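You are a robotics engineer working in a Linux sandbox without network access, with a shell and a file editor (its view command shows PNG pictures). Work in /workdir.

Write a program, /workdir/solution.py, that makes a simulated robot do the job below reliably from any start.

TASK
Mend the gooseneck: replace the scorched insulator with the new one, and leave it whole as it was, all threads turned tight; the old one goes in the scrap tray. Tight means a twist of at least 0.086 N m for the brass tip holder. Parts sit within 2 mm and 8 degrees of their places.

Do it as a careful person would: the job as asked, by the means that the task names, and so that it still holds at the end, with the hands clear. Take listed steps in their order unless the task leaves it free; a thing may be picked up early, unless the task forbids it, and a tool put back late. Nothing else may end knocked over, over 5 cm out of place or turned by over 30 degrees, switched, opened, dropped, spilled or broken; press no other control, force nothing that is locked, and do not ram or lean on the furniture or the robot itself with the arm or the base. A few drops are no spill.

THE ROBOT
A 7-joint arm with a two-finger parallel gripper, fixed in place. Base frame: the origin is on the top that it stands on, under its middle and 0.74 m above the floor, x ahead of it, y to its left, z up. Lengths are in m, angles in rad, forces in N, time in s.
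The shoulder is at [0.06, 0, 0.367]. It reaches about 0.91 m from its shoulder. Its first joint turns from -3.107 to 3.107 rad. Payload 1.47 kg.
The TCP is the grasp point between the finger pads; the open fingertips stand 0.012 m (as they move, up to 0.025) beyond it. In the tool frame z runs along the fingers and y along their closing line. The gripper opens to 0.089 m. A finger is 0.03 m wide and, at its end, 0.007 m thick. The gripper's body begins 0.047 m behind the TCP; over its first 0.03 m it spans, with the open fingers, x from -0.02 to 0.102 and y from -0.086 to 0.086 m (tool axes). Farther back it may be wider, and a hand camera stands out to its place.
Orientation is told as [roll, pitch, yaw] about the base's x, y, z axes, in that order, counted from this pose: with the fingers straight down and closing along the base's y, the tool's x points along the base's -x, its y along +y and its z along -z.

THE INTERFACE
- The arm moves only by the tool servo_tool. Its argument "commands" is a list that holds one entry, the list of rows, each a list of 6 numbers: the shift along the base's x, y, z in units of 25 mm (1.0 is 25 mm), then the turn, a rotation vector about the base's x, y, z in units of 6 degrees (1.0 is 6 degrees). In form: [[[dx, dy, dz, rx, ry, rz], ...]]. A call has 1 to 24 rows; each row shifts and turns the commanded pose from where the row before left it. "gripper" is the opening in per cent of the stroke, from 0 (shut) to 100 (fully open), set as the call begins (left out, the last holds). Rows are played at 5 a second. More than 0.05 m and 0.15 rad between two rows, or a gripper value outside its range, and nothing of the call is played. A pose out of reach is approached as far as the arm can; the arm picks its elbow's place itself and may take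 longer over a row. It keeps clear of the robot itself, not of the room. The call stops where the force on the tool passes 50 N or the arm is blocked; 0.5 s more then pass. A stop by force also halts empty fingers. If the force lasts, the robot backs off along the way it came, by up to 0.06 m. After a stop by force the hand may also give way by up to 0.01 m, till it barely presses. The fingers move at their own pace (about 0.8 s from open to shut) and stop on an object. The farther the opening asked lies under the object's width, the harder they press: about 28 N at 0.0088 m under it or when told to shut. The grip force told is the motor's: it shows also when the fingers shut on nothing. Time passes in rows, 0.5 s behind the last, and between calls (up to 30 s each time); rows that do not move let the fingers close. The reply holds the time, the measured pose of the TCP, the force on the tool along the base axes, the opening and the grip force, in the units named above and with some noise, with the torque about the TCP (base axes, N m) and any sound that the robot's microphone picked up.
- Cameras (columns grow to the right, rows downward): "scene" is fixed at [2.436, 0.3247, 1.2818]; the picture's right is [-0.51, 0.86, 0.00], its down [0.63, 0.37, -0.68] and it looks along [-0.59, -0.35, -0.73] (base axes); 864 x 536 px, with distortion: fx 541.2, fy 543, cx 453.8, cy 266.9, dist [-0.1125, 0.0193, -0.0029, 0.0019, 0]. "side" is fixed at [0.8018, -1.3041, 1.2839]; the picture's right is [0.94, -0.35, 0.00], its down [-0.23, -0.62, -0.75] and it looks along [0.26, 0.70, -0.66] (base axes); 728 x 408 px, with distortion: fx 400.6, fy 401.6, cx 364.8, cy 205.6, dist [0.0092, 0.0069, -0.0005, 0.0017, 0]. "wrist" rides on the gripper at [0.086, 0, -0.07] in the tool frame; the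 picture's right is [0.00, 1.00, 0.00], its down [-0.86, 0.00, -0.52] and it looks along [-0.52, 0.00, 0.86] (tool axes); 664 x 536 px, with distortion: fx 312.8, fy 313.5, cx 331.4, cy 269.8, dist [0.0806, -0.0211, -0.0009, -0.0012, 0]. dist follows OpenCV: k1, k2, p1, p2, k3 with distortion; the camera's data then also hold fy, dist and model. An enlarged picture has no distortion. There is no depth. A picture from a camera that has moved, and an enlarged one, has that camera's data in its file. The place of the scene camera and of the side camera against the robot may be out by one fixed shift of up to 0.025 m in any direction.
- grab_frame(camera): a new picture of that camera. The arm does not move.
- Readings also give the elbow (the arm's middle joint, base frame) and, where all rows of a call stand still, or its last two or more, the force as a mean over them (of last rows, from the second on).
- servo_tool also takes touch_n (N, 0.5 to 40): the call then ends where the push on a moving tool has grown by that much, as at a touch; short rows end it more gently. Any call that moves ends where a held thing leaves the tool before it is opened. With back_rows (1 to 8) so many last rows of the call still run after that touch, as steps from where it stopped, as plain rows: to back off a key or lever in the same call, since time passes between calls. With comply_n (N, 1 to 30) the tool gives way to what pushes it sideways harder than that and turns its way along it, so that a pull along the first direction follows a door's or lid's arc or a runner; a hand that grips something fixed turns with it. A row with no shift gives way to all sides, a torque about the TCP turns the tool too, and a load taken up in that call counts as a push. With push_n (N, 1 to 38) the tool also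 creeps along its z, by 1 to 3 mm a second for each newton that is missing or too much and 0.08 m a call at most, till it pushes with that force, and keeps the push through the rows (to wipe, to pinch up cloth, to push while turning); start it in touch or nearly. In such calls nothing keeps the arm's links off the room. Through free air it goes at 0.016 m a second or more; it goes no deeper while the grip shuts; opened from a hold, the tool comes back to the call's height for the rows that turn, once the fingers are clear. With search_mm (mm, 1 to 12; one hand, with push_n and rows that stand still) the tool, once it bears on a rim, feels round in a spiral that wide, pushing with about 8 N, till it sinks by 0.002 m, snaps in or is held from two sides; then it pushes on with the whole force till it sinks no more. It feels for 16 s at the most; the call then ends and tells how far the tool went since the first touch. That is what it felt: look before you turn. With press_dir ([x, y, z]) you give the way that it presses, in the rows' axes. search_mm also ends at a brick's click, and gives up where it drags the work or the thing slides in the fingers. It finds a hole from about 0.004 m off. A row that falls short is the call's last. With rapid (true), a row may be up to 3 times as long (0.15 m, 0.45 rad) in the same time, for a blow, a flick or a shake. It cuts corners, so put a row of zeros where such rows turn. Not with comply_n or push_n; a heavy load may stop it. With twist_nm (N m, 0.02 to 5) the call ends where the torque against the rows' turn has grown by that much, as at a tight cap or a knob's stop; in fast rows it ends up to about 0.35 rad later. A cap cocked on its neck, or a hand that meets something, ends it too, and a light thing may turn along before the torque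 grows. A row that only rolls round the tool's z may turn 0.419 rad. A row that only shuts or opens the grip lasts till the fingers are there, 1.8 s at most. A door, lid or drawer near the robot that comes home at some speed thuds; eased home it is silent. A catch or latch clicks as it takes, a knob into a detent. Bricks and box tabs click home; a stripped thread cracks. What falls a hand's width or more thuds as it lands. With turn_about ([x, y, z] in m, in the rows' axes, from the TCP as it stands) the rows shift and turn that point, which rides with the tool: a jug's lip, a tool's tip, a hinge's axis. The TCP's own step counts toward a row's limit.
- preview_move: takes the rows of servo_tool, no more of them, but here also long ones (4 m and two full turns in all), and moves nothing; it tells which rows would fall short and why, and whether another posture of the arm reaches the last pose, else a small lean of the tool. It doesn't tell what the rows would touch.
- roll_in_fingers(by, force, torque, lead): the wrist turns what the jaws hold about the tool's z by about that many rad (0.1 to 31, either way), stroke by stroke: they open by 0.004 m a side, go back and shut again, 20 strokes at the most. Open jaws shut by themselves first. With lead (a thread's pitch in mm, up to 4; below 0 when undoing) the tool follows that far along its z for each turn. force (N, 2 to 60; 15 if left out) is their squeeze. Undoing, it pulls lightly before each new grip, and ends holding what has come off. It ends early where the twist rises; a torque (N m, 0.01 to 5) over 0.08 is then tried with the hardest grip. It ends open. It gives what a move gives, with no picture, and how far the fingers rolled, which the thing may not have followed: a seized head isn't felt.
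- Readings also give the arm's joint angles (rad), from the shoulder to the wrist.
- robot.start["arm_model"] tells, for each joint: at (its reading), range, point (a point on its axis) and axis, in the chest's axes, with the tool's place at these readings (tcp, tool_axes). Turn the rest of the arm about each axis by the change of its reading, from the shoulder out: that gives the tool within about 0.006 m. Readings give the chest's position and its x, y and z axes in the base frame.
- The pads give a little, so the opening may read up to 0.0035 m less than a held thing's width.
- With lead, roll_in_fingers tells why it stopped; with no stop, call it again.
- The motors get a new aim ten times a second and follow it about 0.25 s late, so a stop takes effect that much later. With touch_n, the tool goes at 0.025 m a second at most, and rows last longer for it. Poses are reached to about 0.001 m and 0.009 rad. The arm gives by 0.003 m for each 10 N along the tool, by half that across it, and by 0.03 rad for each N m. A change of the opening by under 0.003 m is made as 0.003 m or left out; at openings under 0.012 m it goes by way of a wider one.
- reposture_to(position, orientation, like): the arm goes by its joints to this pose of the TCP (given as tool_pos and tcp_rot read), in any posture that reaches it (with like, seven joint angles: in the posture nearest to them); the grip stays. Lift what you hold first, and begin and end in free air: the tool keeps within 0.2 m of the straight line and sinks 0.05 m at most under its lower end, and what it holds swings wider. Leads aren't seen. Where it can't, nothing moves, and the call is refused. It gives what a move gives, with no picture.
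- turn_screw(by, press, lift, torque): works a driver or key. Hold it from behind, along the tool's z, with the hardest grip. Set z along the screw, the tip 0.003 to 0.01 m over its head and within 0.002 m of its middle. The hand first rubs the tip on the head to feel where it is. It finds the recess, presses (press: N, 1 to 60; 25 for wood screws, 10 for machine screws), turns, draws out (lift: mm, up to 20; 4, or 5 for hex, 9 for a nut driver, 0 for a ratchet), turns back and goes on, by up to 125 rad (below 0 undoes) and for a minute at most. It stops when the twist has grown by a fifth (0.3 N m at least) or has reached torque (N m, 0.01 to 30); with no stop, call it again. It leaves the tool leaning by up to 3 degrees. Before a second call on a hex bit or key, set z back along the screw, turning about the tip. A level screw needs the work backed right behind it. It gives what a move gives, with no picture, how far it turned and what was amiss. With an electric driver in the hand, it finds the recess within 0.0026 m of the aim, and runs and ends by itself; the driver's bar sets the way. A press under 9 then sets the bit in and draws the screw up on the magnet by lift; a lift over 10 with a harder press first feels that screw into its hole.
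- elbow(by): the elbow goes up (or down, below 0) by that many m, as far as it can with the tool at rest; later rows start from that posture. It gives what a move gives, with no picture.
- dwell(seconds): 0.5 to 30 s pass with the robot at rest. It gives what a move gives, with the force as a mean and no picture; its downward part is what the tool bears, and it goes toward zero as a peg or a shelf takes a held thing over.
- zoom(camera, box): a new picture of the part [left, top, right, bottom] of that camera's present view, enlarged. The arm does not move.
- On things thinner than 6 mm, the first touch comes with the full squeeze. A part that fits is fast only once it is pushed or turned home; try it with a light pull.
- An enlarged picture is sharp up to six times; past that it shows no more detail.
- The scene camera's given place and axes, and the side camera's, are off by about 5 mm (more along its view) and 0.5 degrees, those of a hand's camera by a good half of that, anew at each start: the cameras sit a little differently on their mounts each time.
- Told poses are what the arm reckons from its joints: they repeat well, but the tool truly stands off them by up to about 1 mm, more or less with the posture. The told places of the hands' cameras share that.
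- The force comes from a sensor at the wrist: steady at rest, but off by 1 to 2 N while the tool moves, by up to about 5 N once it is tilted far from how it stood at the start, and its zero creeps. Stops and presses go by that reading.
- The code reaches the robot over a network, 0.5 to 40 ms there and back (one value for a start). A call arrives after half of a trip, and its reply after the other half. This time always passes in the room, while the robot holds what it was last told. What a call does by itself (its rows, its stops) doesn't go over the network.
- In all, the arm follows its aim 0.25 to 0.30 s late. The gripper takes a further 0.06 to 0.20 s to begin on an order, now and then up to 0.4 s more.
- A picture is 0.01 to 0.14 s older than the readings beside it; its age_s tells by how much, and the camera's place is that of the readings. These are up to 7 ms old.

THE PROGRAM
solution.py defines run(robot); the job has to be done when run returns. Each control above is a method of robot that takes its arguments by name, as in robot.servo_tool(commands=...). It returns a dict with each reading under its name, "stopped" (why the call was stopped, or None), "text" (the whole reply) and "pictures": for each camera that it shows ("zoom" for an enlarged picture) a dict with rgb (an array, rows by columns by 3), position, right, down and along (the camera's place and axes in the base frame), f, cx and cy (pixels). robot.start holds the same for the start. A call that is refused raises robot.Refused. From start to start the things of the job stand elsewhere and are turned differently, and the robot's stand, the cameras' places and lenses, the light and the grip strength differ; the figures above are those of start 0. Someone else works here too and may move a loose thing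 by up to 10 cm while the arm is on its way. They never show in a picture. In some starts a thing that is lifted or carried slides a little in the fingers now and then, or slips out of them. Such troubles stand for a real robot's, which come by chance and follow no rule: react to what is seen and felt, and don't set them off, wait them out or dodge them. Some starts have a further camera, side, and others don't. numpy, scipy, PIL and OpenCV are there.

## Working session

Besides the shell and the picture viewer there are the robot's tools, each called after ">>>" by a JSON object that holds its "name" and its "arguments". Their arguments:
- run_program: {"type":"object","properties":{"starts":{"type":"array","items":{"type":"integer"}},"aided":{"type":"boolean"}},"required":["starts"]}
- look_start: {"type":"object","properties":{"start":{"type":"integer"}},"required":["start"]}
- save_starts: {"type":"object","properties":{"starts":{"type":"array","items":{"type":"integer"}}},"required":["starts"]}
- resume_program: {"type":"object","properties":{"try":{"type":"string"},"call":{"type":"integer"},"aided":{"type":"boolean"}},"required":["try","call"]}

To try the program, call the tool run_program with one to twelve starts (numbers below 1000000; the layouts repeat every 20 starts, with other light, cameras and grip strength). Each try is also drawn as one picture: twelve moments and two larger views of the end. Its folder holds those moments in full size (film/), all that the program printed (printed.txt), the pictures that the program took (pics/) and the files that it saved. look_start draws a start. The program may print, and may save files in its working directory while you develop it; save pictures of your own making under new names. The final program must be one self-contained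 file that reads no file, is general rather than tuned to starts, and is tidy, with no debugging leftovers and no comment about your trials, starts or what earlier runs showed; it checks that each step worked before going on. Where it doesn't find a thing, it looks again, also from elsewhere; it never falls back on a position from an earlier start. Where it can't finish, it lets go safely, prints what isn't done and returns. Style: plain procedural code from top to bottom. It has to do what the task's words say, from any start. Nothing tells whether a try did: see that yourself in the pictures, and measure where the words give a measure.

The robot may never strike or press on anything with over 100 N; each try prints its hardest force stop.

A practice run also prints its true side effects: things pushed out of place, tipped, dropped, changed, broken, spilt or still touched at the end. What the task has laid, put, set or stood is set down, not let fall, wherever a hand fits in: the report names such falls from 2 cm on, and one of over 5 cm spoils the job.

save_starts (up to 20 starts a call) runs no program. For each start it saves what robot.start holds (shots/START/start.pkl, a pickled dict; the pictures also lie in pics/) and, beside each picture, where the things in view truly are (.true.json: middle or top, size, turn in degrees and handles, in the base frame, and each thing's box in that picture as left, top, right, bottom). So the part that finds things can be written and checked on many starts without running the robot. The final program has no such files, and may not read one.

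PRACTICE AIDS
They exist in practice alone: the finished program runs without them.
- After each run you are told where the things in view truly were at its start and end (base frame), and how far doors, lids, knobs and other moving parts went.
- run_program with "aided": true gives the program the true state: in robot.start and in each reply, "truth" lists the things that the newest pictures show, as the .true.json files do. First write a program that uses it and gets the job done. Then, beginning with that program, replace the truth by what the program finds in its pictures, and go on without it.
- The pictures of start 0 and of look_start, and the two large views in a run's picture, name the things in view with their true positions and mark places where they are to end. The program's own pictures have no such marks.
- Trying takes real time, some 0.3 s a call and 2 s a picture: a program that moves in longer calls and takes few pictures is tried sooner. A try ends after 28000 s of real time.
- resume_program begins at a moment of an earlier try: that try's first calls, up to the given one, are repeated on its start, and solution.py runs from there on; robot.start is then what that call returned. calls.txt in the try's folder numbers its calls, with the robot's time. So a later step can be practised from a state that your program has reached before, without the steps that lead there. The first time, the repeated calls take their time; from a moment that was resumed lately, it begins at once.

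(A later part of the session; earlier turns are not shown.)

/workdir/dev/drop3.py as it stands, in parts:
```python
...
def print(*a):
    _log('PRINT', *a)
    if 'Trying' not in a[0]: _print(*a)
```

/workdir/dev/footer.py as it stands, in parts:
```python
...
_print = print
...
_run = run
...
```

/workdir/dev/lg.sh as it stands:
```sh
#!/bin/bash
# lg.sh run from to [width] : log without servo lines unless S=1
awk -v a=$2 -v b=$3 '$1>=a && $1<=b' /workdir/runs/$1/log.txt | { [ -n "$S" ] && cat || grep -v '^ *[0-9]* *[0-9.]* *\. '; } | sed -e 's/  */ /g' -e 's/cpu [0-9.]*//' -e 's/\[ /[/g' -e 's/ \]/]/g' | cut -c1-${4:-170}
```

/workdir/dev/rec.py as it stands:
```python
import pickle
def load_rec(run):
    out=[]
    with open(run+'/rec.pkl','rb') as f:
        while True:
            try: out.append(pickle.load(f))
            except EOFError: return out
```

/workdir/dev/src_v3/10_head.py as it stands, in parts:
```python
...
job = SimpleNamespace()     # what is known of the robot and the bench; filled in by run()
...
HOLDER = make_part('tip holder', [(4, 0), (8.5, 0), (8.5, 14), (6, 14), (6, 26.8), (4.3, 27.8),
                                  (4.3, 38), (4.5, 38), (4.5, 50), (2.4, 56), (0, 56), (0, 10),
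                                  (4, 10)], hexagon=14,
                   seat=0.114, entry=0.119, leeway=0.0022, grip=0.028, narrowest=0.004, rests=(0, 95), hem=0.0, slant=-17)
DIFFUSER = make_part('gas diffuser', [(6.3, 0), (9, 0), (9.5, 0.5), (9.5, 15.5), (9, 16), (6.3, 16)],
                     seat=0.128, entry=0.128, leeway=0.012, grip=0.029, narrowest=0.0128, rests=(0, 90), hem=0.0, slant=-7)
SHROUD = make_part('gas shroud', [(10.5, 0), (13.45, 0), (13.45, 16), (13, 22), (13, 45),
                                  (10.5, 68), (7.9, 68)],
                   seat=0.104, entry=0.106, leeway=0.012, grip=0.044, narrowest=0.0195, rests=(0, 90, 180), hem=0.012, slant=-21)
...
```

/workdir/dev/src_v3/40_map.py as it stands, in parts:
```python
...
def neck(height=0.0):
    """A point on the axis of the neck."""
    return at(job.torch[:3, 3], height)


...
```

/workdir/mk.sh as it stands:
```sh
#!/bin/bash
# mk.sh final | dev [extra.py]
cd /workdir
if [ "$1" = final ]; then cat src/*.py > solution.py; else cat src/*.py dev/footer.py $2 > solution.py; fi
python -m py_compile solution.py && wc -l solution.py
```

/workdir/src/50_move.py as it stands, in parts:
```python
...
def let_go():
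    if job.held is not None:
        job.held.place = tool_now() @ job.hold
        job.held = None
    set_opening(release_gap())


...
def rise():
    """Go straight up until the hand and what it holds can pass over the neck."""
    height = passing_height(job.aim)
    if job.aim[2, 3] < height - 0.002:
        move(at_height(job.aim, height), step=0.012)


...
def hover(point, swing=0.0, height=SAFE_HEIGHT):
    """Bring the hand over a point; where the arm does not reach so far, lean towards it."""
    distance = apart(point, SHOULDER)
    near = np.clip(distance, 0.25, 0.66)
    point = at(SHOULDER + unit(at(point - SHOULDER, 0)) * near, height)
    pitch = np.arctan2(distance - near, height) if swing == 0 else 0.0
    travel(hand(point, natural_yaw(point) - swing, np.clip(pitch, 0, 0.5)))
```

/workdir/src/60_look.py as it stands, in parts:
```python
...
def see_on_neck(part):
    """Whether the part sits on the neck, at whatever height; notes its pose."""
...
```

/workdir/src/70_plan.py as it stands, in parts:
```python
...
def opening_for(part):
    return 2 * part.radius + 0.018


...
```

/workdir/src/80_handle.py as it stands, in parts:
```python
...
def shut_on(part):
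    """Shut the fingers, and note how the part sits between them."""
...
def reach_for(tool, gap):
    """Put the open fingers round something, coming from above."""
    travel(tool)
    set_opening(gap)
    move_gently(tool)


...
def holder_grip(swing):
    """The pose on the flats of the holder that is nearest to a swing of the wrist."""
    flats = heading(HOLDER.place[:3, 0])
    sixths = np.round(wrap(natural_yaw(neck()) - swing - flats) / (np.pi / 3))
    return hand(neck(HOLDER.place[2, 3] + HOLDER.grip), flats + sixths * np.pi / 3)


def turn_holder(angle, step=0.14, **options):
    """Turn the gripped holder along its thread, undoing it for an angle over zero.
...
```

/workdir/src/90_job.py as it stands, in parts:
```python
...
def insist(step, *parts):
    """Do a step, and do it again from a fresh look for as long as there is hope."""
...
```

>>> {"name": "run_program", "arguments": {"starts": [133,134,135,136,137,138], "aided": true}}

```text
start 133: the program ran to its end; ended at 1424 s after 755 calls; force stops 0; side effects: none; picture: runs/032_start133/film.png
truly, at the start (base frame, m): new insulator middle [0.248, 0.349, 0.007], turned -121.0 degrees; brass tip holder middle [0.23, 0.52, 0.142], turned -130.0 degrees; copper gas shroud middle [0.23, 0.52, 0.138], turned -130.0 degrees; scorched insulator middle [0.23, 0.52, 0.107], turned -130.0 degrees; scrap tray top [0.27, 0.68, 0.004], turned 90.0 degrees; torch gooseneck middle [0.166, 0.443, 0.061], turned -130.0 degrees; leaflet middle [-0.149, 0.518, 0.133], turned 96.0 degrees; scrap tray middle [0.27, 0.68, 0.015], turned 90.0 degrees
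truly, at the end (base frame, m): new insulator middle [0.23, 0.52, 0.107], turned -103.0 degrees; brass tip holder middle [0.23, 0.519, 0.142], turned 20.0 degrees; copper gas shroud middle [0.23, 0.519, 0.138], turned -75.0 degrees; scorched insulator middle [0.266, 0.679, 0.011], turned 102.0 degrees; scrap tray top [0.27, 0.68, 0.004], turned 90.0 degrees; scrap tray middle [0.27, 0.68, 0.015], turned 90.0 degrees; torch gooseneck middle [0.166, 0.443, 0.061], turned -130.0 degrees
truly, parts that move: brown mailer right inner wall turns from 90 (shut) to 0 (open) degrees: 0 at the start, 0 to 0 on the way, 0 at the end; brown mailer right outer wall turns from 90 (shut) to 0 (open) degrees: 0 at the start, 0 to 0 on the way, 0 at the end; brown mailer right back ear turns from 90 (shut) to 0 (open) degrees: 0 at the start, 0 to 0 on the way, 0 at the end; brown mailer right front ear turns from 90 (shut) to 0 (open) degrees: -0 at the start, -0 to -0 on the way, -0 at the end; brown mailer right wall top turns from 90 (shut) to 0 (open) degrees: 0 at the start, 0 to 0 on the way, 0 at the end
drop gas diffuser True
drop tip holder True
drop scorched insulator True
drop scorched insulator False
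drop new insulator False
drop tip holder False
drop gas diffuser False
drop gas shroud False
The gooseneck is mended.

start 134: the program ran to its end; ended at 897 s after 466 calls; force stops 0; side effects: ts holder on the floor; picture: runs/032_start134/film.png
truly, at the start (base frame, m): new insulator middle [0.371, 0.298, 0.007], turned -67.0 degrees; gas diffuser middle [0.28, 0.47, 0.136], turned -130.0 degrees; brass tip holder middle [0.28, 0.47, 0.142], turned -130.0 degrees; copper gas shroud middle [0.28, 0.47, 0.138], turned -130.0 degrees; scorched insulator middle [0.28, 0.47, 0.107], turned -130.0 degrees; scrap tray top [0.32, 0.63, 0.004], turned 90.0 degrees; torch gooseneck middle [0.216, 0.393, 0.061], turned -130.0 degrees
truly, at the end (base frame, m): new insulator middle [0.28, 0.47, 0.107], turned -91.0 degrees; gas diffuser middle [0.243, 0.467, 0.021], turned -92.0 degrees; copper gas shroud middle [0.177, 0.533, 0.034], turned -116.0 degrees; scorched insulator middle [0.32, 0.632, 0.011], turned -53.0 degrees; scrap tray top [0.32, 0.63, 0.004], turned 90.0 degrees; leaflet middle [-0.074, 0.469, 0.133], turned 97.0 degrees; torch gooseneck middle [0.216, 0.393, 0.061], turned -130.0 degrees
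truly, parts that move: brown mailer right inner wall turns from 90 (shut) to 0 (open) degrees: 0 at the start, 0 to 0 on the way, 0 at the end; brown mailer right front ear turns from 90 (shut) to 0 (open) degrees: -0 at the start, -0 to -0 on the way, -0 at the end; brown mailer right outer wall turns from 90 (shut) to 0 (open) degrees: 0 at the start, 0 to 0 on the way, 0 at the end; brown mailer right wall top turns from 90 (shut) to 0 (open) degrees: 0 at the start, 0 to 0 on the way, 0 at the end; brown mailer right back ear turns from 90 (shut) to 0 (open) degrees: 0 at the start, 0 to 0 on the way, 0 at the end; brown mailer right lid wing turns from 90 (shut) to 0 (open) degrees: 0 at the start, 0 to 0 on the way, 0 at the end; brown mailer front wall turns from 90 (shut) to 0 (open) degrees: 0 at the start, 0 to 0 on the way, 0 at the end; brown mailer back wall turns from 90 (shut) to 0 (open) degrees: -0 at the start, -0 to -0 on the way, -0 at the end
drop gas diffuser True
drop tip holder True
drop scorched insulator True
drop scorched insulator False
drop new insulator False
drop tip holder False
Stopped, as the tip holder is nowhere to be seen. Not done: screw the tip holder tight, put the gas diffuser on, push the gas shroud home, check the scrap tray.

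start 135: the program ran to its end; ended at 373 s after 265 calls; force stops 0; side effects: ts old on the floor; ts old was dropped, not set down; picture: runs/032_start135/film.png
truly, at the start (base frame, m): new insulator middle [0.478, 0.18, 0.007], turned -105.0 degrees; copper gas shroud middle [0.53, 0.276, 0.138], turned -175.0 degrees; scorched insulator middle [0.53, 0.276, 0.107], turned -175.0 degrees; scrap tray top [0.672, 0.361, 0.004], turned 45.0 degrees; leaflet middle [0.251, 0.476, 0.133], turned 44.0 degrees
truly, at the end (base frame, m): new insulator middle [0.478, 0.18, 0.007], turned -105.0 degrees; gas diffuser middle [0.522, 0.306, 0.02], turned -180.0 degrees; brass tip holder middle [0.429, 0.386, 0.028], turned -104.0 degrees; copper gas shroud middle [0.534, 0.364, 0.034], turned -165.0 degrees; scorched insulator middle [0.699, 0.693, -0.729], turned -136.0 degrees; scrap tray top [0.672, 0.361, 0.004], turned 45.0 degrees; scrap tray middle [0.672, 0.361, 0.015], turned 45.0 degrees; torch gooseneck middle [0.431, 0.267, 0.061], turned -175.0 degrees; leaflet middle [0.251, 0.476, 0.133], turned 44.0 degrees
drop gas diffuser True
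drop scorched insulator True
Stopped, as the scorched insulator is nowhere to be seen. Not done: scrap the scorched insulator, put the new insulator on, screw the tip holder tight, put the gas diffuser on, push the gas shroud home, check the scrap tray.

start 136: the program ran to its end; ended at 486 s after 306 calls; force stops 0; side effects: none; picture: runs/032_start136/film.png
truly, at the start (base frame, m): new insulator middle [0.505, 0.123, 0.007], turned -125.0 degrees; brass tip holder middle [0.53, 0.205, 0.142], turned -175.0 degrees; copper gas shroud middle [0.53, 0.205, 0.138], turned -175.0 degrees; scorched insulator middle [0.53, 0.205, 0.107], turned -175.0 degrees; scrap tray top [0.672, 0.29, 0.004], turned 45.0 degrees; torch gooseneck middle [0.431, 0.196, 0.061], turned -175.0 degrees; leaflet middle [0.217, 0.426, 0.133], turned 39.0 degrees
truly, at the end (base frame, m): new insulator middle [0.53, 0.205, 0.107], turned -142.0 degrees; gas diffuser middle [0.427, 0.324, 0.008], turned -140.0 degrees; brass tip holder middle [0.444, 0.173, 0.019], turned -102.0 degrees; copper gas shroud middle [0.532, 0.324, 0.034], turned -164.0 degrees; scorched insulator middle [0.673, 0.293, 0.011], turned -118.0 degrees; scrap tray top [0.672, 0.29, 0.004], turned 45.0 degrees; torch gooseneck middle [0.431, 0.196, 0.061], turned -175.0 degrees; scrap tray middle [0.672, 0.29, 0.015], turned 45.0 degrees; leaflet middle [0.217, 0.426, 0.133], turned 39.0 degrees
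drop gas diffuser True
drop tip holder True
drop scorched insulator True
drop scorched insulator False
drop new insulator False
Stopped, as the same step has failed too often. Not done: screw the tip holder tight, put the gas diffuser on, push the gas shroud home, check the scrap tray.

start 137: the program ran to its end; ended at 1006 s after 565 calls; force stops 0; side effects: none; picture: runs/032_start137/film.png
truly, at the start (base frame, m): new insulator middle [0.549, 0.127, 0.007], turned -111.0 degrees; brass tip holder middle [0.53, 0.205, 0.142], turned -175.0 degrees; copper gas shroud middle [0.53, 0.205, 0.138], turned -175.0 degrees; scorched insulator middle [0.53, 0.205, 0.107], turned -175.0 degrees; scrap tray top [0.672, 0.29, 0.004], turned 45.0 degrees; torch gooseneck middle [0.431, 0.196, 0.061], turned -175.0 degrees
truly, at the end (base frame, m): new insulator middle [0.529, 0.203, 0.107], turned 58.0 degrees; gas diffuser middle [0.526, 0.269, 0.009], turned -175.0 degrees; brass tip holder middle [0.53, 0.204, 0.142], turned 150.0 degrees; copper gas shroud middle [0.532, 0.301, 0.034], turned -120.0 degrees; scorched insulator middle [0.671, 0.291, 0.011], turned 107.0 degrees; scrap tray top [0.672, 0.29, 0.004], turned 45.0 degrees; torch gooseneck middle [0.43, 0.196, 0.061], turned -175.0 degrees; scrap tray middle [0.672, 0.29, 0.015], turned 45.0 degrees; leaflet middle [0.228, 0.422, 0.133], turned 43.0 degrees
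truly, parts that move: brown mailer right inner wall turns from 90 (shut) to 0 (open) degrees: 0 at the start, 0 to 0 on the way, 0 at the end
drop gas diffuser True
drop tip holder True
drop scorched insulator True
drop scorched insulator False
drop new insulator False
drop tip holder False
drop gas diffuser False
Stopped, as the same step has failed too often. Not done: put the gas diffuser on, push the gas shroud home, check the scrap tray.

start 138: the program ran to its end; ended at 319 s after 233 calls; force stops 0; side effects: ts old on the floor; ts old was dropped, not set down; picture: runs/032_start138/film.png
truly, at the start (base frame, m): new insulator middle [0.358, 0.156, 0.007], turned -116.0 degrees; brass tip holder middle [0.53, 0.276, 0.142], turned -175.0 degrees; copper gas shroud middle [0.53, 0.276, 0.138], turned -175.0 degrees; scorched insulator middle [0.53, 0.276, 0.107], turned -175.0 degrees; scrap tray top [0.672, 0.361, 0.004], turned 45.0 degrees; torch gooseneck middle [0.431, 0.267, 0.061], turned -175.0 degrees; fittings pack middle [0.212, -0.057, 0.013], turned 131.0 degrees
truly, at the end (base frame, m): new insulator middle [0.358, 0.156, 0.007], turned -116.0 degrees; gas diffuser middle [0.587, 0.173, 0.009], turned -139.0 degrees; brass tip holder middle [0.462, 0.156, 0.007], turned 39.0 degrees; copper gas shroud middle [0.534, 0.386, 0.034], turned -166.0 degrees; scorched insulator middle [1.065, -0.087, -0.729], turned 9.0 degrees; scrap tray top [0.672, 0.361, 0.004], turned 45.0 degrees; torch gooseneck middle [0.43, 0.267, 0.061], turned -175.0 degrees; leaflet middle [0.185, 0.458, 0.133], turned 44.0 degrees; scrap tray middle [0.672, 0.361, 0.015], turned 45.0 degrees
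drop gas diffuser True
drop tip holder True
drop scorched insulator True
Stopped, as the scorched insulator is nowhere to be seen. Not done: scrap the scorched insulator, put the new insulator on, screw the tip holder tight, put the gas diffuser on, push the gas shroud home, check the scrap tray.
```

```bash
cd /workdir; for s in 133 134 136 137; do echo == $s; grep "PRINT\|INJECT" runs/032_start$s/log.txt | sed 's/  */ /g' | sed 's/PRINT Trying again: //' | cut -c1-90 | awk '{k=$0; sub(/^ *[0-9]* *[0-9.]* /,"",k); if (k!=p) print; else printf "."; p=k}'; done
```

```text
== 133
 52 72.6 INJECT DROP gas diffuser
 54 74.9 the gas diffuser slipped out of the fingers.
 124 199.7 INJECT DROP tip holder
 126 202.2 the tip holder slipped out of the fingers.
 150 237.1 INJECT DROP scorched insulator
 152 239.6 the scorched insulator slipped out of the fingers.
 175 268.9 INJECT DROP scorched insulator
 177 271.5 the scorched insulator slipped out of the fingers.
 227 362.3 INJECT DROP new insulator
 229 364.9 the new insulator slipped out of the fingers.
 249 393.3 the new insulator has to be stood up and taken afresh.
. 317 519.7 the tip holder has to be stood up and taken afresh.
. 361 610.9 INJECT DROP tip holder
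 363 613.2 the tip holder slipped out of the fingers.
 405 723.3 the tip holder has to be stood up and taken afresh.
 424 767.2 the tip holder slipped out of the fingers.
 446 812.1 the tip holder has to be stood up and taken afresh.
. 574 1086.6 INJECT DROP gas diffuser
 576 1089.2 the gas diffuser slipped out of the fingers.
 609 1138.3 the gas diffuser has to be stood up and taken afresh.
 655 1230.8 INJECT DROP gas shroud
 657 1233.1 the gas shroud slipped out of the fingers.
 680 1271.8 the gas shroud has to be stood up and taken afresh.
. 753 1420.3 PRINT The gooseneck is mended.
== 134
 51 71.1 INJECT DROP gas diffuser
 53 73.5 the gas diffuser slipped out of the fingers.
 113 165.8 INJECT DROP tip holder
 115 168.1 the tip holder slipped out of the fingers.
 139 203.8 INJECT DROP scorched insulator
 141 206.3 the scorched insulator slipped out of the fingers.
 163 239.9 the scorched insulator is no longer where it was.
 192 282.3 INJECT DROP scorched insulator
 194 284.7 the scorched insulator slipped out of the fingers.
 245 367.9 INJECT DROP new insulator
 247 370.3 the new insulator slipped out of the fingers.
 270 407.4 the new insulator has to be stood up and taken afresh.
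. 340 540.5 the tip holder has to be stood up and taken afresh.
. 390 641.5 INJECT DROP tip holder
 392 643.7 the tip holder slipped out of the fingers.
 464 888.6 PRINT Stopped, as the tip holder is nowhere to be seen. Not done: screw the tip
== 136
 54 77.6 INJECT DROP gas diffuser
 56 80.1 the gas diffuser slipped out of the fingers.
 127 203.4 INJECT DROP tip holder
 129 205.9 the tip holder slipped out of the fingers.
 152 241.3 INJECT DROP scorched insulator
 154 243.8 the scorched insulator slipped out of the fingers.
 184 281.8 INJECT DROP scorched insulator
 186 284.4 the scorched insulator slipped out of the fingers.
 237 375.8 INJECT DROP new insulator
 239 378.2 the new insulator slipped out of the fingers.
 274 435.0 the hand cannot get at the tip holder.
............... 304 481.4 PRINT Stopped, as the same step has failed too often. Not done: screw the tip h
== 137
 54 77.2 INJECT DROP gas diffuser
 56 79.7 the gas diffuser slipped out of the fingers.
 117 171.1 INJECT DROP tip holder
 119 173.4 the tip holder slipped out of the fingers.
 143 209.3 INJECT DROP scorched insulator
 145 211.8 the scorched insulator slipped out of the fingers.
 168 241.8 INJECT DROP scorched insulator
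 170 244.1 the scorched insulator slipped out of the fingers.
 219 333.9 INJECT DROP new insulator
 221 336.4 the new insulator slipped out of the fingers.
 241 370.1 the new insulator has to be stood up and taken afresh.
. 311 500.1 the tip holder has to be stood up and taken afresh.
. 357 604.3 INJECT DROP tip holder
 359 606.8 the tip holder slipped out of the fingers.
 383 654.0 the tip holder has to be stood up and taken afresh.
.. 507 921.5 the gas diffuser is no longer where it was.
 521 947.9 INJECT DROP gas diffuser
 523 950.4 the gas diffuser slipped out of the fingers.
 533 962.4 the hand cannot get at the gas diffuser.
............. 563 1001.6 PRINT Stopped, as the same step has failed too often. Not done: put the gas di
```

```bash
cd /workdir; python - <<'EOF'
import glob,os
for r,c in (('136',274),('137',533)):
    fs=sorted(glob.glob(f'runs/032_start{r}/dbg/*.jpg')); fs=[f for f in fs if int(os.path.basename(f)[:4])<=c]; print(fs[-1])
    ps=sorted(glob.glob(f'runs/032_start{r}/pics/*wrist*.png')); print(ps[-1])
EOF
dev/lg.sh 032_start136 270 275 170 | grep -v match; dev/lg.sh 032_start137 490 534 170 | grep -v "match\|identify"; cat dev/lib.py | head -60
```

```text
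runs/032_start136/dbg/0274_122.jpg
runs/032_start136/pics/286_wrist.png
runs/032_start137/dbg/0533_160.jpg
runs/032_start137/pics/587_wrist.png
 271 433.5 see_on_neck new insulator
 272 433.5 = see_on_neck True at <[0.5309 0.2054 0.1] z[0. 0. 1.] x-151> ERR [0.9 0.4 0.] tilt 0 yaw -142.0 
 272 433.5 put_on tip holder
 272 433.5 find tip holder
 273 435.0 see_resting tip holder
 274 435.0 = see_resting True at <[0.4719 0.166 0.022] z[-0.96 0.26 -0.11] x-94> ERR [1. 0.4 -0.2] tilt 96 yaw -102.0 
 274 435.0 take tip holder
 274 435.0 close_in tip holder
 274 435.0 grip_for tip holder
 274 435.0 PRINT Trying again: the hand cannot get at the tip holder.
 274 435.0 free_hand
 275 438.0 put_on tip holder
 275 438.0 find tip holder
 275 438.0 see_resting tip holder
 495 901.6 = tighten True 
 496 902.7 find tip holder
 498 907.2 see_on_neck tip holder
 499 907.2 = see_on_neck True at <[0.5303 0.2036 0.114] z[0. 0. 1.] x-60> ERR [0.3 -0.4 0.] tilt 0 yaw 150.0 
 499 907.2 put_on gas diffuser
 499 907.2 find gas diffuser
 500 908.7 see_resting gas diffuser
 501 908.7 = see_resting True at <[0.5255 0.2374 0.012] z[0. 0. 1.] x-123> ERR [0.5 0.4 0.] tilt 180 yaw -176.0 
 501 908.7 take gas diffuser
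 501 908.7 close_in gas diffuser
 501 908.7 grip_for gas diffuser
 501 908.7 = grip_for (<[0.5257 0.2422 0.0434] z[-0.01 -0.25 -0.97] x87>, 0.037) 
 504 919.5 see_resting gas diffuser 0.380
 505 919.5 = see_resting True at <[0.5256 0.2376 0.012] z[0. 0. 1.] x-123> ERR [0.6 0.6 0.] tilt 180 yaw -176.0 
 506 921.5 see_resting gas diffuser 0.380
 507 921.5 = see_resting False at <[0.5256 0.2376 0.012] z[0. 0. 1.] x-123> ERR [0.6 0.6 0.] tilt 180 yaw -176.0 
 507 921.5 PRINT Trying again: the gas diffuser is no longer where it was.
 507 921.5 free_hand
 509 927.2 put_on gas diffuser
 509 927.2 find gas diffuser
 510 929.8 see_resting gas diffuser
 511 929.8 = see_resting True at <[0.5254 0.2374 0.012] z[0. 0. 1.] x-123> ERR [0.4 0.4 0.] tilt 180 yaw -176.0 
 511 929.8 take gas diffuser
 511 929.8 close_in gas diffuser
 511 929.8 grip_for gas diffuser
 511 929.8 = grip_for (<[0.5244 0.2421 0.0434] z[0.05 -0.24 -0.97] x102>, 0.037) 
 514 940.5 see_resting gas diffuser 0.380
 515 940.5 = see_resting True at <[0.5255 0.2377 0.012] z[0. 0. 1.] x-123> ERR [0.5 0.7 0.] tilt 180 yaw -176.0 
 516 942.3 see_resting gas diffuser 0.380
 517 942.3 = see_resting True at <[0.5257 0.2377 0.012] z[0. 0. 1.] x-123> ERR [0.7 0.7 0.] tilt 180 yaw -176.0 
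 517 942.3 = close_in True 
 521 947.9 INJECT DROP gas diffuser
 523 950.4 PRINT Trying again: the gas diffuser slipped out of the fingers.
 523 950.4 free_hand
 526 956.3 put_on gas diffuser
 526 956.3 find gas diffuser
 527 959.1 see_on_neck gas diffuser
 528 959.1 = see_on_neck False 
 528 959.1 see_neck
 529 959.1 = see_neck 0.682 neck [0.5301 0.2038] yaw -175.5 TRUE -175.0 [0.53, 0.204, 0.142] 
 529 959.1 search gas diffuser
 533 962.4 = search None at <[0.5269 0.2614 0.0089] z[-0.07 0.99 0.09] x175> ERR [0.3 0.4 0.6] tilt 90 yaw -175.0 
 533 962.4 take gas diffuser
 533 962.4 close_in gas diffuser
 533 962.4 grip_for gas diffuser
 533 962.4 PRINT Trying again: the hand cannot get at the gas diffuser.
 533 962.4 free_hand
 534 965.7 put_on gas diffuser
 534 965.7 find gas diffuser
import sys, glob, time, pickle; sys.path.insert(0,'/workdir/dev')
from rec import load_rec
for _f in sorted(glob.glob('/workdir/src/*.py')): exec(compile(open(_f).read(),_f,'exec'))
np.set_printoptions(precision=4, suppress=True, linewidth=200)
BYNAME={'copper gas shroud':SHROUD,'gas diffuser':DIFFUSER,'brass tip holder':HOLDER,'scorched insulator':OLD,'new insulator':NEW}
class End(Exception): pass
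class Replay:
    """Plays back a recorded run, whatever is asked."""
    class Refused(Exception): pass
    def __init__(s,run,stop=10**9):
        s.dir='/workdir/runs/'+run; s.R=load_rec(s.dir); s.start=s.R[0][2]; s.i=0; s.stop=stop
        fs=sorted((f for f in glob.glob(s.dir+'/pics/*.png') if '/000_' not in f),key=lambda f:int(f.split('/')[-1].split('_')[0]))
        s.files=dict(zip([i for i,r in enumerate(s.R) if i and r[2].get('pictures')],fs))
    def reply(s,i):
        r=s.R[i][2]
        return {**r,'pictures':{k:{**v,'rgb':cv2.imread(s.files[i])[:,:,::-1].copy()} for k,v in r['pictures'].items()}}
    def __getattr__(s,name):
        def call(**kw):
            s.i+=1
            if s.i>=min(len(s.R),s.stop+1) or s.R[s.i][0]!=name: raise End(s.i)
            return s.reply(s.i)
        return call
def draw(view,items,text=''):
    im=np.ascontiguousarray((255*(view.rgb/255)**0.65).astype(np.uint8))
    for part,place in items:
        for q in project(view,outline(view,part,place)[0]): cv2.circle(im,tuple(np.round(q*8).astype(int).tolist()),10,(0,255,255),-1,cv2.LINE_AA,3)
    cv2.putText(im,text,(5,25),0,0.8,(255,255,0),2); return im
def sheet(ims,cols,w,out='/workdir/pics/m.png'):
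    h=int(w*536/664); ims=[cv2.resize(i,(w,h),interpolation=cv2.INTER_AREA) for i in ims]
    while len(ims)%cols: ims.append(np.zeros_like(ims[0]))
    cv2.imwrite(out,np.vstack([np.hstack(ims[i:i+cols]) for i in range(0,len(ims),cols)])[:,:,::-1])
```

```bash
cd /workdir; ./mk.sh dev; cat > dev/sum.sh <<'EOF'
#!/bin/bash
# sum.sh RUN : troubles and moves of each start
for d in /workdir/runs/$1_*; do echo "== ${d##*/} $(tail -1 $d/log.txt | awk '{print $1, $2}')"; grep "PRINT\|CRASH" $d/log.txt | grep -v "is mended" | sed 's/  */ /g' | sed 's/PRINT Trying again: //' | cut -c1-100 | awk '{k=$0; sub(/^ *[0-9]* *[0-9.]* /,"",k); if (k!=p) print; else printf "."; p=k}'; done
EOF
chmod +x dev/sum.sh
```

```text
1583 solution.py
```

>>> {"name": "run_program", "arguments": {"starts": [32,33,34,35,36,37,38,39,40,41,42,43], "aided": true}}

```text
start 32: the program ran to its end; ended at 525 s after 298 calls; force stops 0; side effects: none; picture: runs/033_start32/film.png
truly, at the start (base frame, m): new insulator middle [0.3, 0.445, 0.007], turned -83.0 degrees; copper gas shroud middle [0.18, 0.57, 0.138], turned -130.0 degrees; scrap tray top [0.22, 0.73, 0.004], turned 90.0 degrees; leaflet middle [-0.171, 0.544, 0.133], turned 91.0 degrees
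truly, at the end (base frame, m): new insulator middle [0.181, 0.57, 0.107], turned -98.0 degrees; brass tip holder middle [0.18, 0.57, 0.142], turned 28.0 degrees; copper gas shroud middle [0.18, 0.57, 0.138], turned -129.0 degrees; scorched insulator middle [0.221, 0.726, 0.011], turned -116.0 degrees; scrap tray top [0.22, 0.73, 0.004], turned 90.0 degrees; scrap tray middle [0.22, 0.73, 0.015], turned 90.0 degrees; torch gooseneck middle [0.116, 0.493, 0.061], turned -130.0 degrees; leaflet middle [-0.171, 0.544, 0.133], turned 91.0 degrees
truly, parts that move: brown mailer right inner wall turns from 90 (shut) to 0 (open) degrees: 0 at the start, 0 to 0 on the way, 0 at the end; brown mailer right wall top turns from 90 (shut) to 0 (open) degrees: 0 at the start, 0 to 0 on the way, 0 at the end
The gooseneck is mended.

start 33: the program ran to its end; ended at 535 s after 297 calls; force stops 0; side effects: none; picture: runs/033_start33/film.png
truly, at the start (base frame, m): new insulator middle [0.248, 0.349, 0.007], turned -121.0 degrees; copper gas shroud middle [0.23, 0.52, 0.138], turned -130.0 degrees; scrap tray top [0.27, 0.68, 0.004], turned 90.0 degrees
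truly, at the end (base frame, m): new insulator middle [0.229, 0.52, 0.107], turned -140.0 degrees; brass tip holder middle [0.23, 0.52, 0.142], turned 21.0 degrees; copper gas shroud middle [0.23, 0.52, 0.138], turned -125.0 degrees; scorched insulator middle [0.269, 0.681, 0.011], turned 175.0 degrees; scrap tray top [0.27, 0.68, 0.004], turned 90.0 degrees; scrap tray middle [0.27, 0.68, 0.015], turned 90.0 degrees; torch gooseneck middle [0.165, 0.443, 0.061], turned -130.0 degrees
truly, parts that move: brown mailer right inner wall turns from 90 (shut) to 0 (open) degrees: 0 at the start, 0 to 0 on the way, 0 at the end; brown mailer right wall top turns from 90 (shut) to 0 (open) degrees: 0 at the start, 0 to 0 on the way, 0 at the end; brown mailer right outer wall turns from 90 (shut) to 0 (open) degrees: 0 at the start, 0 to 0 on the way, 0 at the end; brown mailer right back ear turns from 90 (shut) to 0 (open) degrees: 0 at the start, 0 to 0 on the way, 0 at the end; brown mailer right front ear turns from 90 (shut) to 0 (open) degrees: -0 at the start, -0 to -0 on the way, -0 at the end
The gooseneck is mended.

start 34: the program ran to its end; ended at 537 s after 301 calls; force stops 0; side effects: none; picture: runs/033_start34/film.png
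truly, at the start (base frame, m): new insulator middle [0.371, 0.298, 0.007], turned -67.0 degrees; copper gas shroud middle [0.28, 0.47, 0.138], turned -130.0 degrees; scorched insulator middle [0.28, 0.47, 0.107], turned -130.0 degrees; scrap tray top [0.32, 0.63, 0.004], turned 90.0 degrees; fittings pack middle [0.29, 0.01, 0.013], turned 176.0 degrees; torch gooseneck middle [0.216, 0.393, 0.061], turned -130.0 degrees
truly, at the end (base frame, m): new insulator middle [0.28, 0.47, 0.107], turned -58.0 degrees; brass tip holder middle [0.28, 0.47, 0.142], turned 74.0 degrees; copper gas shroud middle [0.28, 0.47, 0.138], turned -132.0 degrees; scorched insulator middle [0.32, 0.632, 0.011], turned -176.0 degrees; scrap tray top [0.32, 0.63, 0.004], turned 90.0 degrees; scrap tray middle [0.32, 0.63, 0.015], turned 90.0 degrees; torch gooseneck middle [0.216, 0.393, 0.061], turned -130.0 degrees
truly, parts that move: brown mailer right inner wall turns from 90 (shut) to 0 (open) degrees: 0 at the start, 0 to 0 on the way, 0 at the end; brown mailer right wall top turns from 90 (shut) to 0 (open) degrees: 0 at the start, 0 to 0 on the way, 0 at the end; brown mailer right front ear turns from 90 (shut) to 0 (open) degrees: -0 at the start, -0 to -0 on the way, -0 at the end; brown mailer right outer wall turns from 90 (shut) to 0 (open) degrees: 0 at the start, 0 to 0 on the way, 0 at the end
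The gooseneck is mended.

start 35: the program ran to its end; ended at 521 s after 297 calls; force stops 0; side effects: none; picture: runs/033_start35/film.png
truly, at the start (base frame, m): new insulator middle [0.478, 0.18, 0.007], turned -105.0 degrees; copper gas shroud middle [0.53, 0.276, 0.138], turned -175.0 degrees; scrap tray top [0.672, 0.361, 0.004], turned 45.0 degrees; leaflet middle [0.251, 0.476, 0.133], turned 44.0 degrees; torch gooseneck middle [0.431, 0.267, 0.061], turned -175.0 degrees
truly, at the end (base frame, m): new insulator middle [0.53, 0.275, 0.107], turned -123.0 degrees; brass tip holder middle [0.53, 0.275, 0.142], turned 40.0 degrees; copper gas shroud middle [0.53, 0.275, 0.138], turned -166.0 degrees; scorched insulator middle [0.67, 0.361, 0.011], turned 128.0 degrees; scrap tray top [0.673, 0.361, 0.004], turned 45.0 degrees; scrap tray middle [0.673, 0.361, 0.015], turned 45.0 degrees; torch gooseneck middle [0.43, 0.266, 0.061], turned -175.0 degrees
truly, parts that move: brown mailer right inner wall turns from 90 (shut) to 0 (open) degrees: 0 at the start, 0 to 0 on the way, 0 at the end
The gooseneck is mended.

start 36: the program ran to its end; ended at 536 s after 303 calls; force stops 0; side effects: none; picture: runs/033_start36/film.png
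truly, at the start (base frame, m): new insulator middle [0.505, 0.123, 0.007], turned -125.0 degrees; copper gas shroud middle [0.53, 0.205, 0.138], turned -175.0 degrees; scorched insulator middle [0.53, 0.205, 0.107], turned -175.0 degrees; scrap tray top [0.672, 0.29, 0.004], turned 45.0 degrees; fittings pack middle [0.212, -0.127, 0.013], turned 131.0 degrees; brown mailer right inner wall middle [0.164, -0.201, 0.002], turned to 0.0 degrees (shut 90.0, open 0.0)
truly, at the end (base frame, m): new insulator middle [0.53, 0.205, 0.107], turned -129.0 degrees; brass tip holder middle [0.53, 0.206, 0.142], turned -27.0 degrees; copper gas shroud middle [0.53, 0.206, 0.138], turned -173.0 degrees; scorched insulator middle [0.671, 0.29, 0.011], turned 141.0 degrees; scrap tray top [0.672, 0.29, 0.004], turned 45.0 degrees; scrap tray middle [0.672, 0.29, 0.015], turned 45.0 degrees; torch gooseneck middle [0.431, 0.197, 0.061], turned -175.0 degrees
truly, parts that move: brown mailer right inner wall turns from 90 (shut) to 0 (open) degrees: 0 at the start, 0 to 0 on the way, 0 at the end
The gooseneck is mended.

start 37: the program ran to its end; ended at 534 s after 304 calls; force stops 0; side effects: none; picture: runs/033_start37/film.png
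truly, at the start (base frame, m): new insulator middle [0.549, 0.127, 0.007], turned -111.0 degrees; brass tip holder middle [0.53, 0.205, 0.142], turned -175.0 degrees; copper gas shroud middle [0.53, 0.205, 0.138], turned -175.0 degrees; scorched insulator middle [0.53, 0.205, 0.107], turned -175.0 degrees; scrap tray top [0.672, 0.29, 0.004], turned 45.0 degrees; torch gooseneck middle [0.431, 0.196, 0.061], turned -175.0 degrees
truly, at the end (base frame, m): new insulator middle [0.53, 0.205, 0.107], turned -112.0 degrees; brass tip holder middle [0.53, 0.205, 0.142], turned 31.0 degrees; copper gas shroud middle [0.53, 0.205, 0.138], turned -172.0 degrees; scorched insulator middle [0.672, 0.291, 0.011], turned 130.0 degrees; scrap tray top [0.672, 0.29, 0.004], turned 45.0 degrees; scrap tray middle [0.672, 0.29, 0.015], turned 45.0 degrees; torch gooseneck middle [0.43, 0.196, 0.061], turned -175.0 degrees
truly, parts that move: brown mailer right inner wall turns from 90 (shut) to 0 (open) degrees: 0 at the start, 0 to 0 on the way, 0 at the end; brown mailer right wall top turns from 90 (shut) to 0 (open) degrees: 0 at the start, 0 to 0 on the way, 0 at the end
The gooseneck is mended.

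start 38: the program ran to its end; ended at 527 s after 300 calls; force stops 0; side effects: none; picture: runs/033_start38/film.png
truly, at the start (base frame, m): new insulator middle [0.358, 0.155, 0.007], turned -116.0 degrees; brass tip holder middle [0.53, 0.276, 0.142], turned -175.0 degrees; copper gas shroud middle [0.53, 0.276, 0.138], turned -175.0 degrees; scorched insulator middle [0.53, 0.276, 0.107], turned -175.0 degrees; scrap tray top [0.672, 0.361, 0.004], turned 45.0 degrees; fittings pack middle [0.212, -0.057, 0.013], turned 131.0 degrees; torch gooseneck middle [0.431, 0.267, 0.061], turned -175.0 degrees
truly, at the end (base frame, m): new insulator middle [0.53, 0.275, 0.107], turned -139.0 degrees; brass tip holder middle [0.53, 0.275, 0.142], turned 39.0 degrees; copper gas shroud middle [0.53, 0.275, 0.138], turned -173.0 degrees; scorched insulator middle [0.67, 0.361, 0.011], turned 113.0 degrees; scrap tray top [0.673, 0.361, 0.004], turned 45.0 degrees; scrap tray middle [0.673, 0.361, 0.015], turned 45.0 degrees; torch gooseneck middle [0.431, 0.266, 0.061], turned -175.0 degrees
truly, parts that move: brown mailer right inner wall turns from 90 (shut) to 0 (open) degrees: 0 at the start, 0 to 0 on the way, 0 at the end; brown mailer right wall top turns from 90 (shut) to 0 (open) degrees: 0 at the start, 0 to 0 on the way, 0 at the end; brown mailer right back ear turns from 90 (shut) to 0 (open) degrees: 0 at the start, 0 to 0 on the way, 0 at the end; brown mailer right outer wall turns from 90 (shut) to 0 (open) degrees: 0 at the start, 0 to 0 on the way, 0 at the end; brown mailer right front ear turns from 90 (shut) to 0 (open) degrees: -0 at the start, -0 to -0 on the way, -0 at the end
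The gooseneck is mended.

start 39: the program ran to its end; ended at 532 s after 303 calls; force stops 0; side effects: none; picture: runs/033_start39/film.png
truly, at the start (base frame, m): new insulator middle [0.406, 0.045, 0.007], turned -150.0 degrees; brass tip holder middle [0.53, 0.205, 0.142], turned -175.0 degrees; copper gas shroud middle [0.53, 0.205, 0.138], turned -175.0 degrees; scorched insulator middle [0.53, 0.205, 0.107], turned -175.0 degrees; scrap tray top [0.672, 0.29, 0.004], turned 45.0 degrees
truly, at the end (base frame, m): new insulator middle [0.531, 0.204, 0.107], turned -165.0 degrees; brass tip holder middle [0.53, 0.204, 0.142], turned 33.0 degrees; copper gas shroud middle [0.53, 0.204, 0.138], turned -172.0 degrees; scorched insulator middle [0.671, 0.29, 0.011], turned 115.0 degrees; scrap tray top [0.672, 0.29, 0.004], turned 45.0 degrees; scrap tray middle [0.672, 0.29, 0.015], turned 45.0 degrees; torch gooseneck middle [0.431, 0.196, 0.061], turned -175.0 degrees
truly, parts that move: brown mailer right inner wall turns from 90 (shut) to 0 (open) degrees: 0 at the start, 0 to 0 on the way, 0 at the end; brown mailer right outer wall turns from 90 (shut) to 0 (open) degrees: 0 at the start, 0 to 0 on the way, 0 at the end; brown mailer right back ear turns from 90 (shut) to 0 (open) degrees: 0 at the start, 0 to 0 on the way, 0 at the end; brown mailer right front ear turns from 90 (shut) to 0 (open) degrees: -0 at the start, -0 to -0 on the way, -0 at the end
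The gooseneck is mended.

start 40: the program ran to its end; ended at 545 s after 304 calls; force stops 0; side effects: none; picture: runs/033_start40/film.png
truly, at the start (base frame, m): new insulator middle [0.406, 0.118, 0.007], turned -152.0 degrees; brass tip holder middle [0.53, 0.205, 0.142], turned -175.0 degrees; copper gas shroud middle [0.53, 0.205, 0.138], turned -175.0 degrees; scorched insulator middle [0.53, 0.205, 0.107], turned -175.0 degrees; scrap tray top [0.672, 0.29, 0.004], turned 45.0 degrees
truly, at the end (base frame, m): new insulator middle [0.531, 0.205, 0.107], turned -159.0 degrees; brass tip holder middle [0.53, 0.205, 0.142], turned 32.0 degrees; copper gas shroud middle [0.53, 0.205, 0.138], turned -172.0 degrees; scorched insulator middle [0.675, 0.291, 0.011], turned 140.0 degrees; scrap tray top [0.672, 0.29, 0.004], turned 45.0 degrees; scrap tray middle [0.672, 0.29, 0.015], turned 45.0 degrees; torch gooseneck middle [0.431, 0.196, 0.061], turned -175.0 degrees
truly, parts that move: brown mailer right inner wall turns from 90 (shut) to 0 (open) degrees: 0 at the start, 0 to 0 on the way, 0 at the end; brown mailer right wall top turns from 90 (shut) to 0 (open) degrees: 0 at the start, 0 to 0 on the way, 0 at the end
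The gooseneck is mended.

start 41: the program ran to its end; ended at 543 s after 312 calls; force stops 0; side effects: none; picture: runs/033_start41/film.png
truly, at the start (base frame, m): new insulator middle [0.273, 0.331, 0.007], turned -73.0 degrees; brass tip holder middle [0.23, 0.47, 0.142], turned -130.0 degrees; copper gas shroud middle [0.23, 0.47, 0.138], turned -130.0 degrees; scorched insulator middle [0.23, 0.47, 0.107], turned -130.0 degrees; scrap tray top [0.27, 0.63, 0.004], turned 90.0 degrees; torch gooseneck middle [0.166, 0.393, 0.061], turned -130.0 degrees; leaflet middle [-0.126, 0.442, 0.133], turned 89.0 degrees
truly, at the end (base frame, m): new insulator middle [0.23, 0.47, 0.107], turned -89.0 degrees; brass tip holder middle [0.23, 0.47, 0.142], turned 16.0 degrees; copper gas shroud middle [0.23, 0.47, 0.138], turned -126.0 degrees; scorched insulator middle [0.27, 0.633, 0.011], turned 173.0 degrees; scrap tray top [0.27, 0.63, 0.004], turned 90.0 degrees; scrap tray middle [0.27, 0.63, 0.015], turned 90.0 degrees; torch gooseneck middle [0.166, 0.393, 0.061], turned -130.0 degrees
truly, parts that move: brown mailer right inner wall turns from 90 (shut) to 0 (open) degrees: 0 at the start, 0 to 0 on the way, 0 at the end
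The gooseneck is mended.

start 42: the program ran to its end; ended at 517 s after 302 calls; force stops 0; side effects: none; picture: runs/033_start42/film.png
truly, at the start (base frame, m): new insulator middle [0.447, 0.18, 0.007], turned -167.0 degrees; brass tip holder middle [0.53, 0.276, 0.142], turned -175.0 degrees; copper gas shroud middle [0.53, 0.276, 0.138], turned -175.0 degrees; scorched insulator middle [0.53, 0.276, 0.107], turned -175.0 degrees; scrap tray top [0.672, 0.361, 0.004], turned 45.0 degrees; torch gooseneck middle [0.431, 0.267, 0.061], turned -175.0 degrees
truly, at the end (base frame, m): new insulator middle [0.53, 0.275, 0.107], turned 168.0 degrees; brass tip holder middle [0.53, 0.275, 0.142], turned 41.0 degrees; copper gas shroud middle [0.53, 0.275, 0.138], turned -170.0 degrees; scorched insulator middle [0.671, 0.361, 0.011], turned 124.0 degrees; scrap tray top [0.672, 0.361, 0.004], turned 45.0 degrees; scrap tray middle [0.672, 0.361, 0.015], turned 45.0 degrees; torch gooseneck middle [0.43, 0.267, 0.061], turned -175.0 degrees
truly, parts that move: brown mailer right inner wall turns from 90 (shut) to 0 (open) degrees: 0 at the start, 0 to 0 on the way, 0 at the end
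The gooseneck is mended.

start 43: the program ran to its end; ended at 525 s after 298 calls; force stops 0; side effects: none; picture: runs/033_start43/film.png
truly, at the start (base frame, m): new insulator middle [0.37, 0.434, 0.007], turned -58.0 degrees; copper gas shroud middle [0.23, 0.52, 0.138], turned -130.0 degrees; scorched insulator middle [0.23, 0.52, 0.107], turned -130.0 degrees; scrap tray top [0.27, 0.68, 0.004], turned 90.0 degrees; leaflet middle [-0.105, 0.444, 0.133], turned 95.0 degrees; torch gooseneck middle [0.166, 0.443, 0.061], turned -130.0 degrees
truly, at the end (base frame, m): new insulator middle [0.23, 0.519, 0.107], turned -74.0 degrees; brass tip holder middle [0.23, 0.52, 0.142], turned -37.0 degrees; copper gas shroud middle [0.23, 0.52, 0.138], turned -132.0 degrees; scorched insulator middle [0.269, 0.681, 0.011], turned 167.0 degrees; scrap tray top [0.27, 0.68, 0.004], turned 90.0 degrees; scrap tray middle [0.27, 0.68, 0.015], turned 90.0 degrees; torch gooseneck middle [0.166, 0.443, 0.061], turned -130.0 degrees
truly, parts that move: brown mailer right inner wall turns from 90 (shut) to 0 (open) degrees: 0 at the start, 0 to 0 on the way, 0 at the end
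The gooseneck is mended.
```

```bash
cd /workdir; dev/sum.sh 033; echo; for d in runs/02[2-7]_* runs/030_* runs/033_*; do grep -H "slipped\|turned in\|askew" $d/log.txt | sed 's/  */ /g; s/runs.//; s/.log.txt//; s/PRINT Trying again: //' | cut -c1-90; done
```

```text
== 033_start32 298 524.9
== 033_start33 297 534.5
== 033_start34 301 536.8
== 033_start35 297 521.1
== 033_start36 303 535.6
== 033_start37 304 534.2
== 033_start38 300 526.5
== 033_start39 303 532.4
== 033_start40 304 545.2
== 033_start41 312 543.2
== 033_start42 302 516.7
== 033_start43 298 525.0

026_start10: 181 309.3 the tip holder has turned in the fingers.
027_start13: 33 39.2 the gas shroud slipped out of the fingers.
027_start13: 186 318.5 the tip holder slipped out of the fingers.
027_start18: 37 47.3 the gas shroud slipped out of the fingers.
030_start29: 178 305.9 the tip holder slipped out of the fingers.
030_start29: 218 395.6 the tip holder slipped out of the fingers.grep: runs/022_start1/log.txt: No such file or directory
grep: runs/023_start1/log.txt: No such file or directory
```

```bash
cd /workdir; cat > dev/twist.py <<'EOF'

def _measure(label):
    hover(neck()); see_on_neck(HOLDER)
    reach_for(holder_grip(np.pi / 2), opening_for(HOLDER))
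    zero = np.mean([job.robot.dwell(seconds=1.0)['ft_torque'][2] for _ in range(3)])
    shut_on(HOLDER)
    tw = []
    for k in range(14):
        turn_holder(0.015)
        tw.append(round(zero - job.reading['ft_torque'][2], 3))
    _print(label, tw)
    let_go(); rise()
_tighten = tighten
def tighten(zero):
    r = _tighten(zero); _print('tightened to', round(job.reading['ft_torque'][2] - zero, 3), r); return r
def _test(robot):
    _run(robot)
    insist(take_off, SHROUD); insist(take_off, DIFFUSER)
    _measure('undoing')
EOF
./mk.sh dev dev/twist.py
```

```text
1602 solution.py
```

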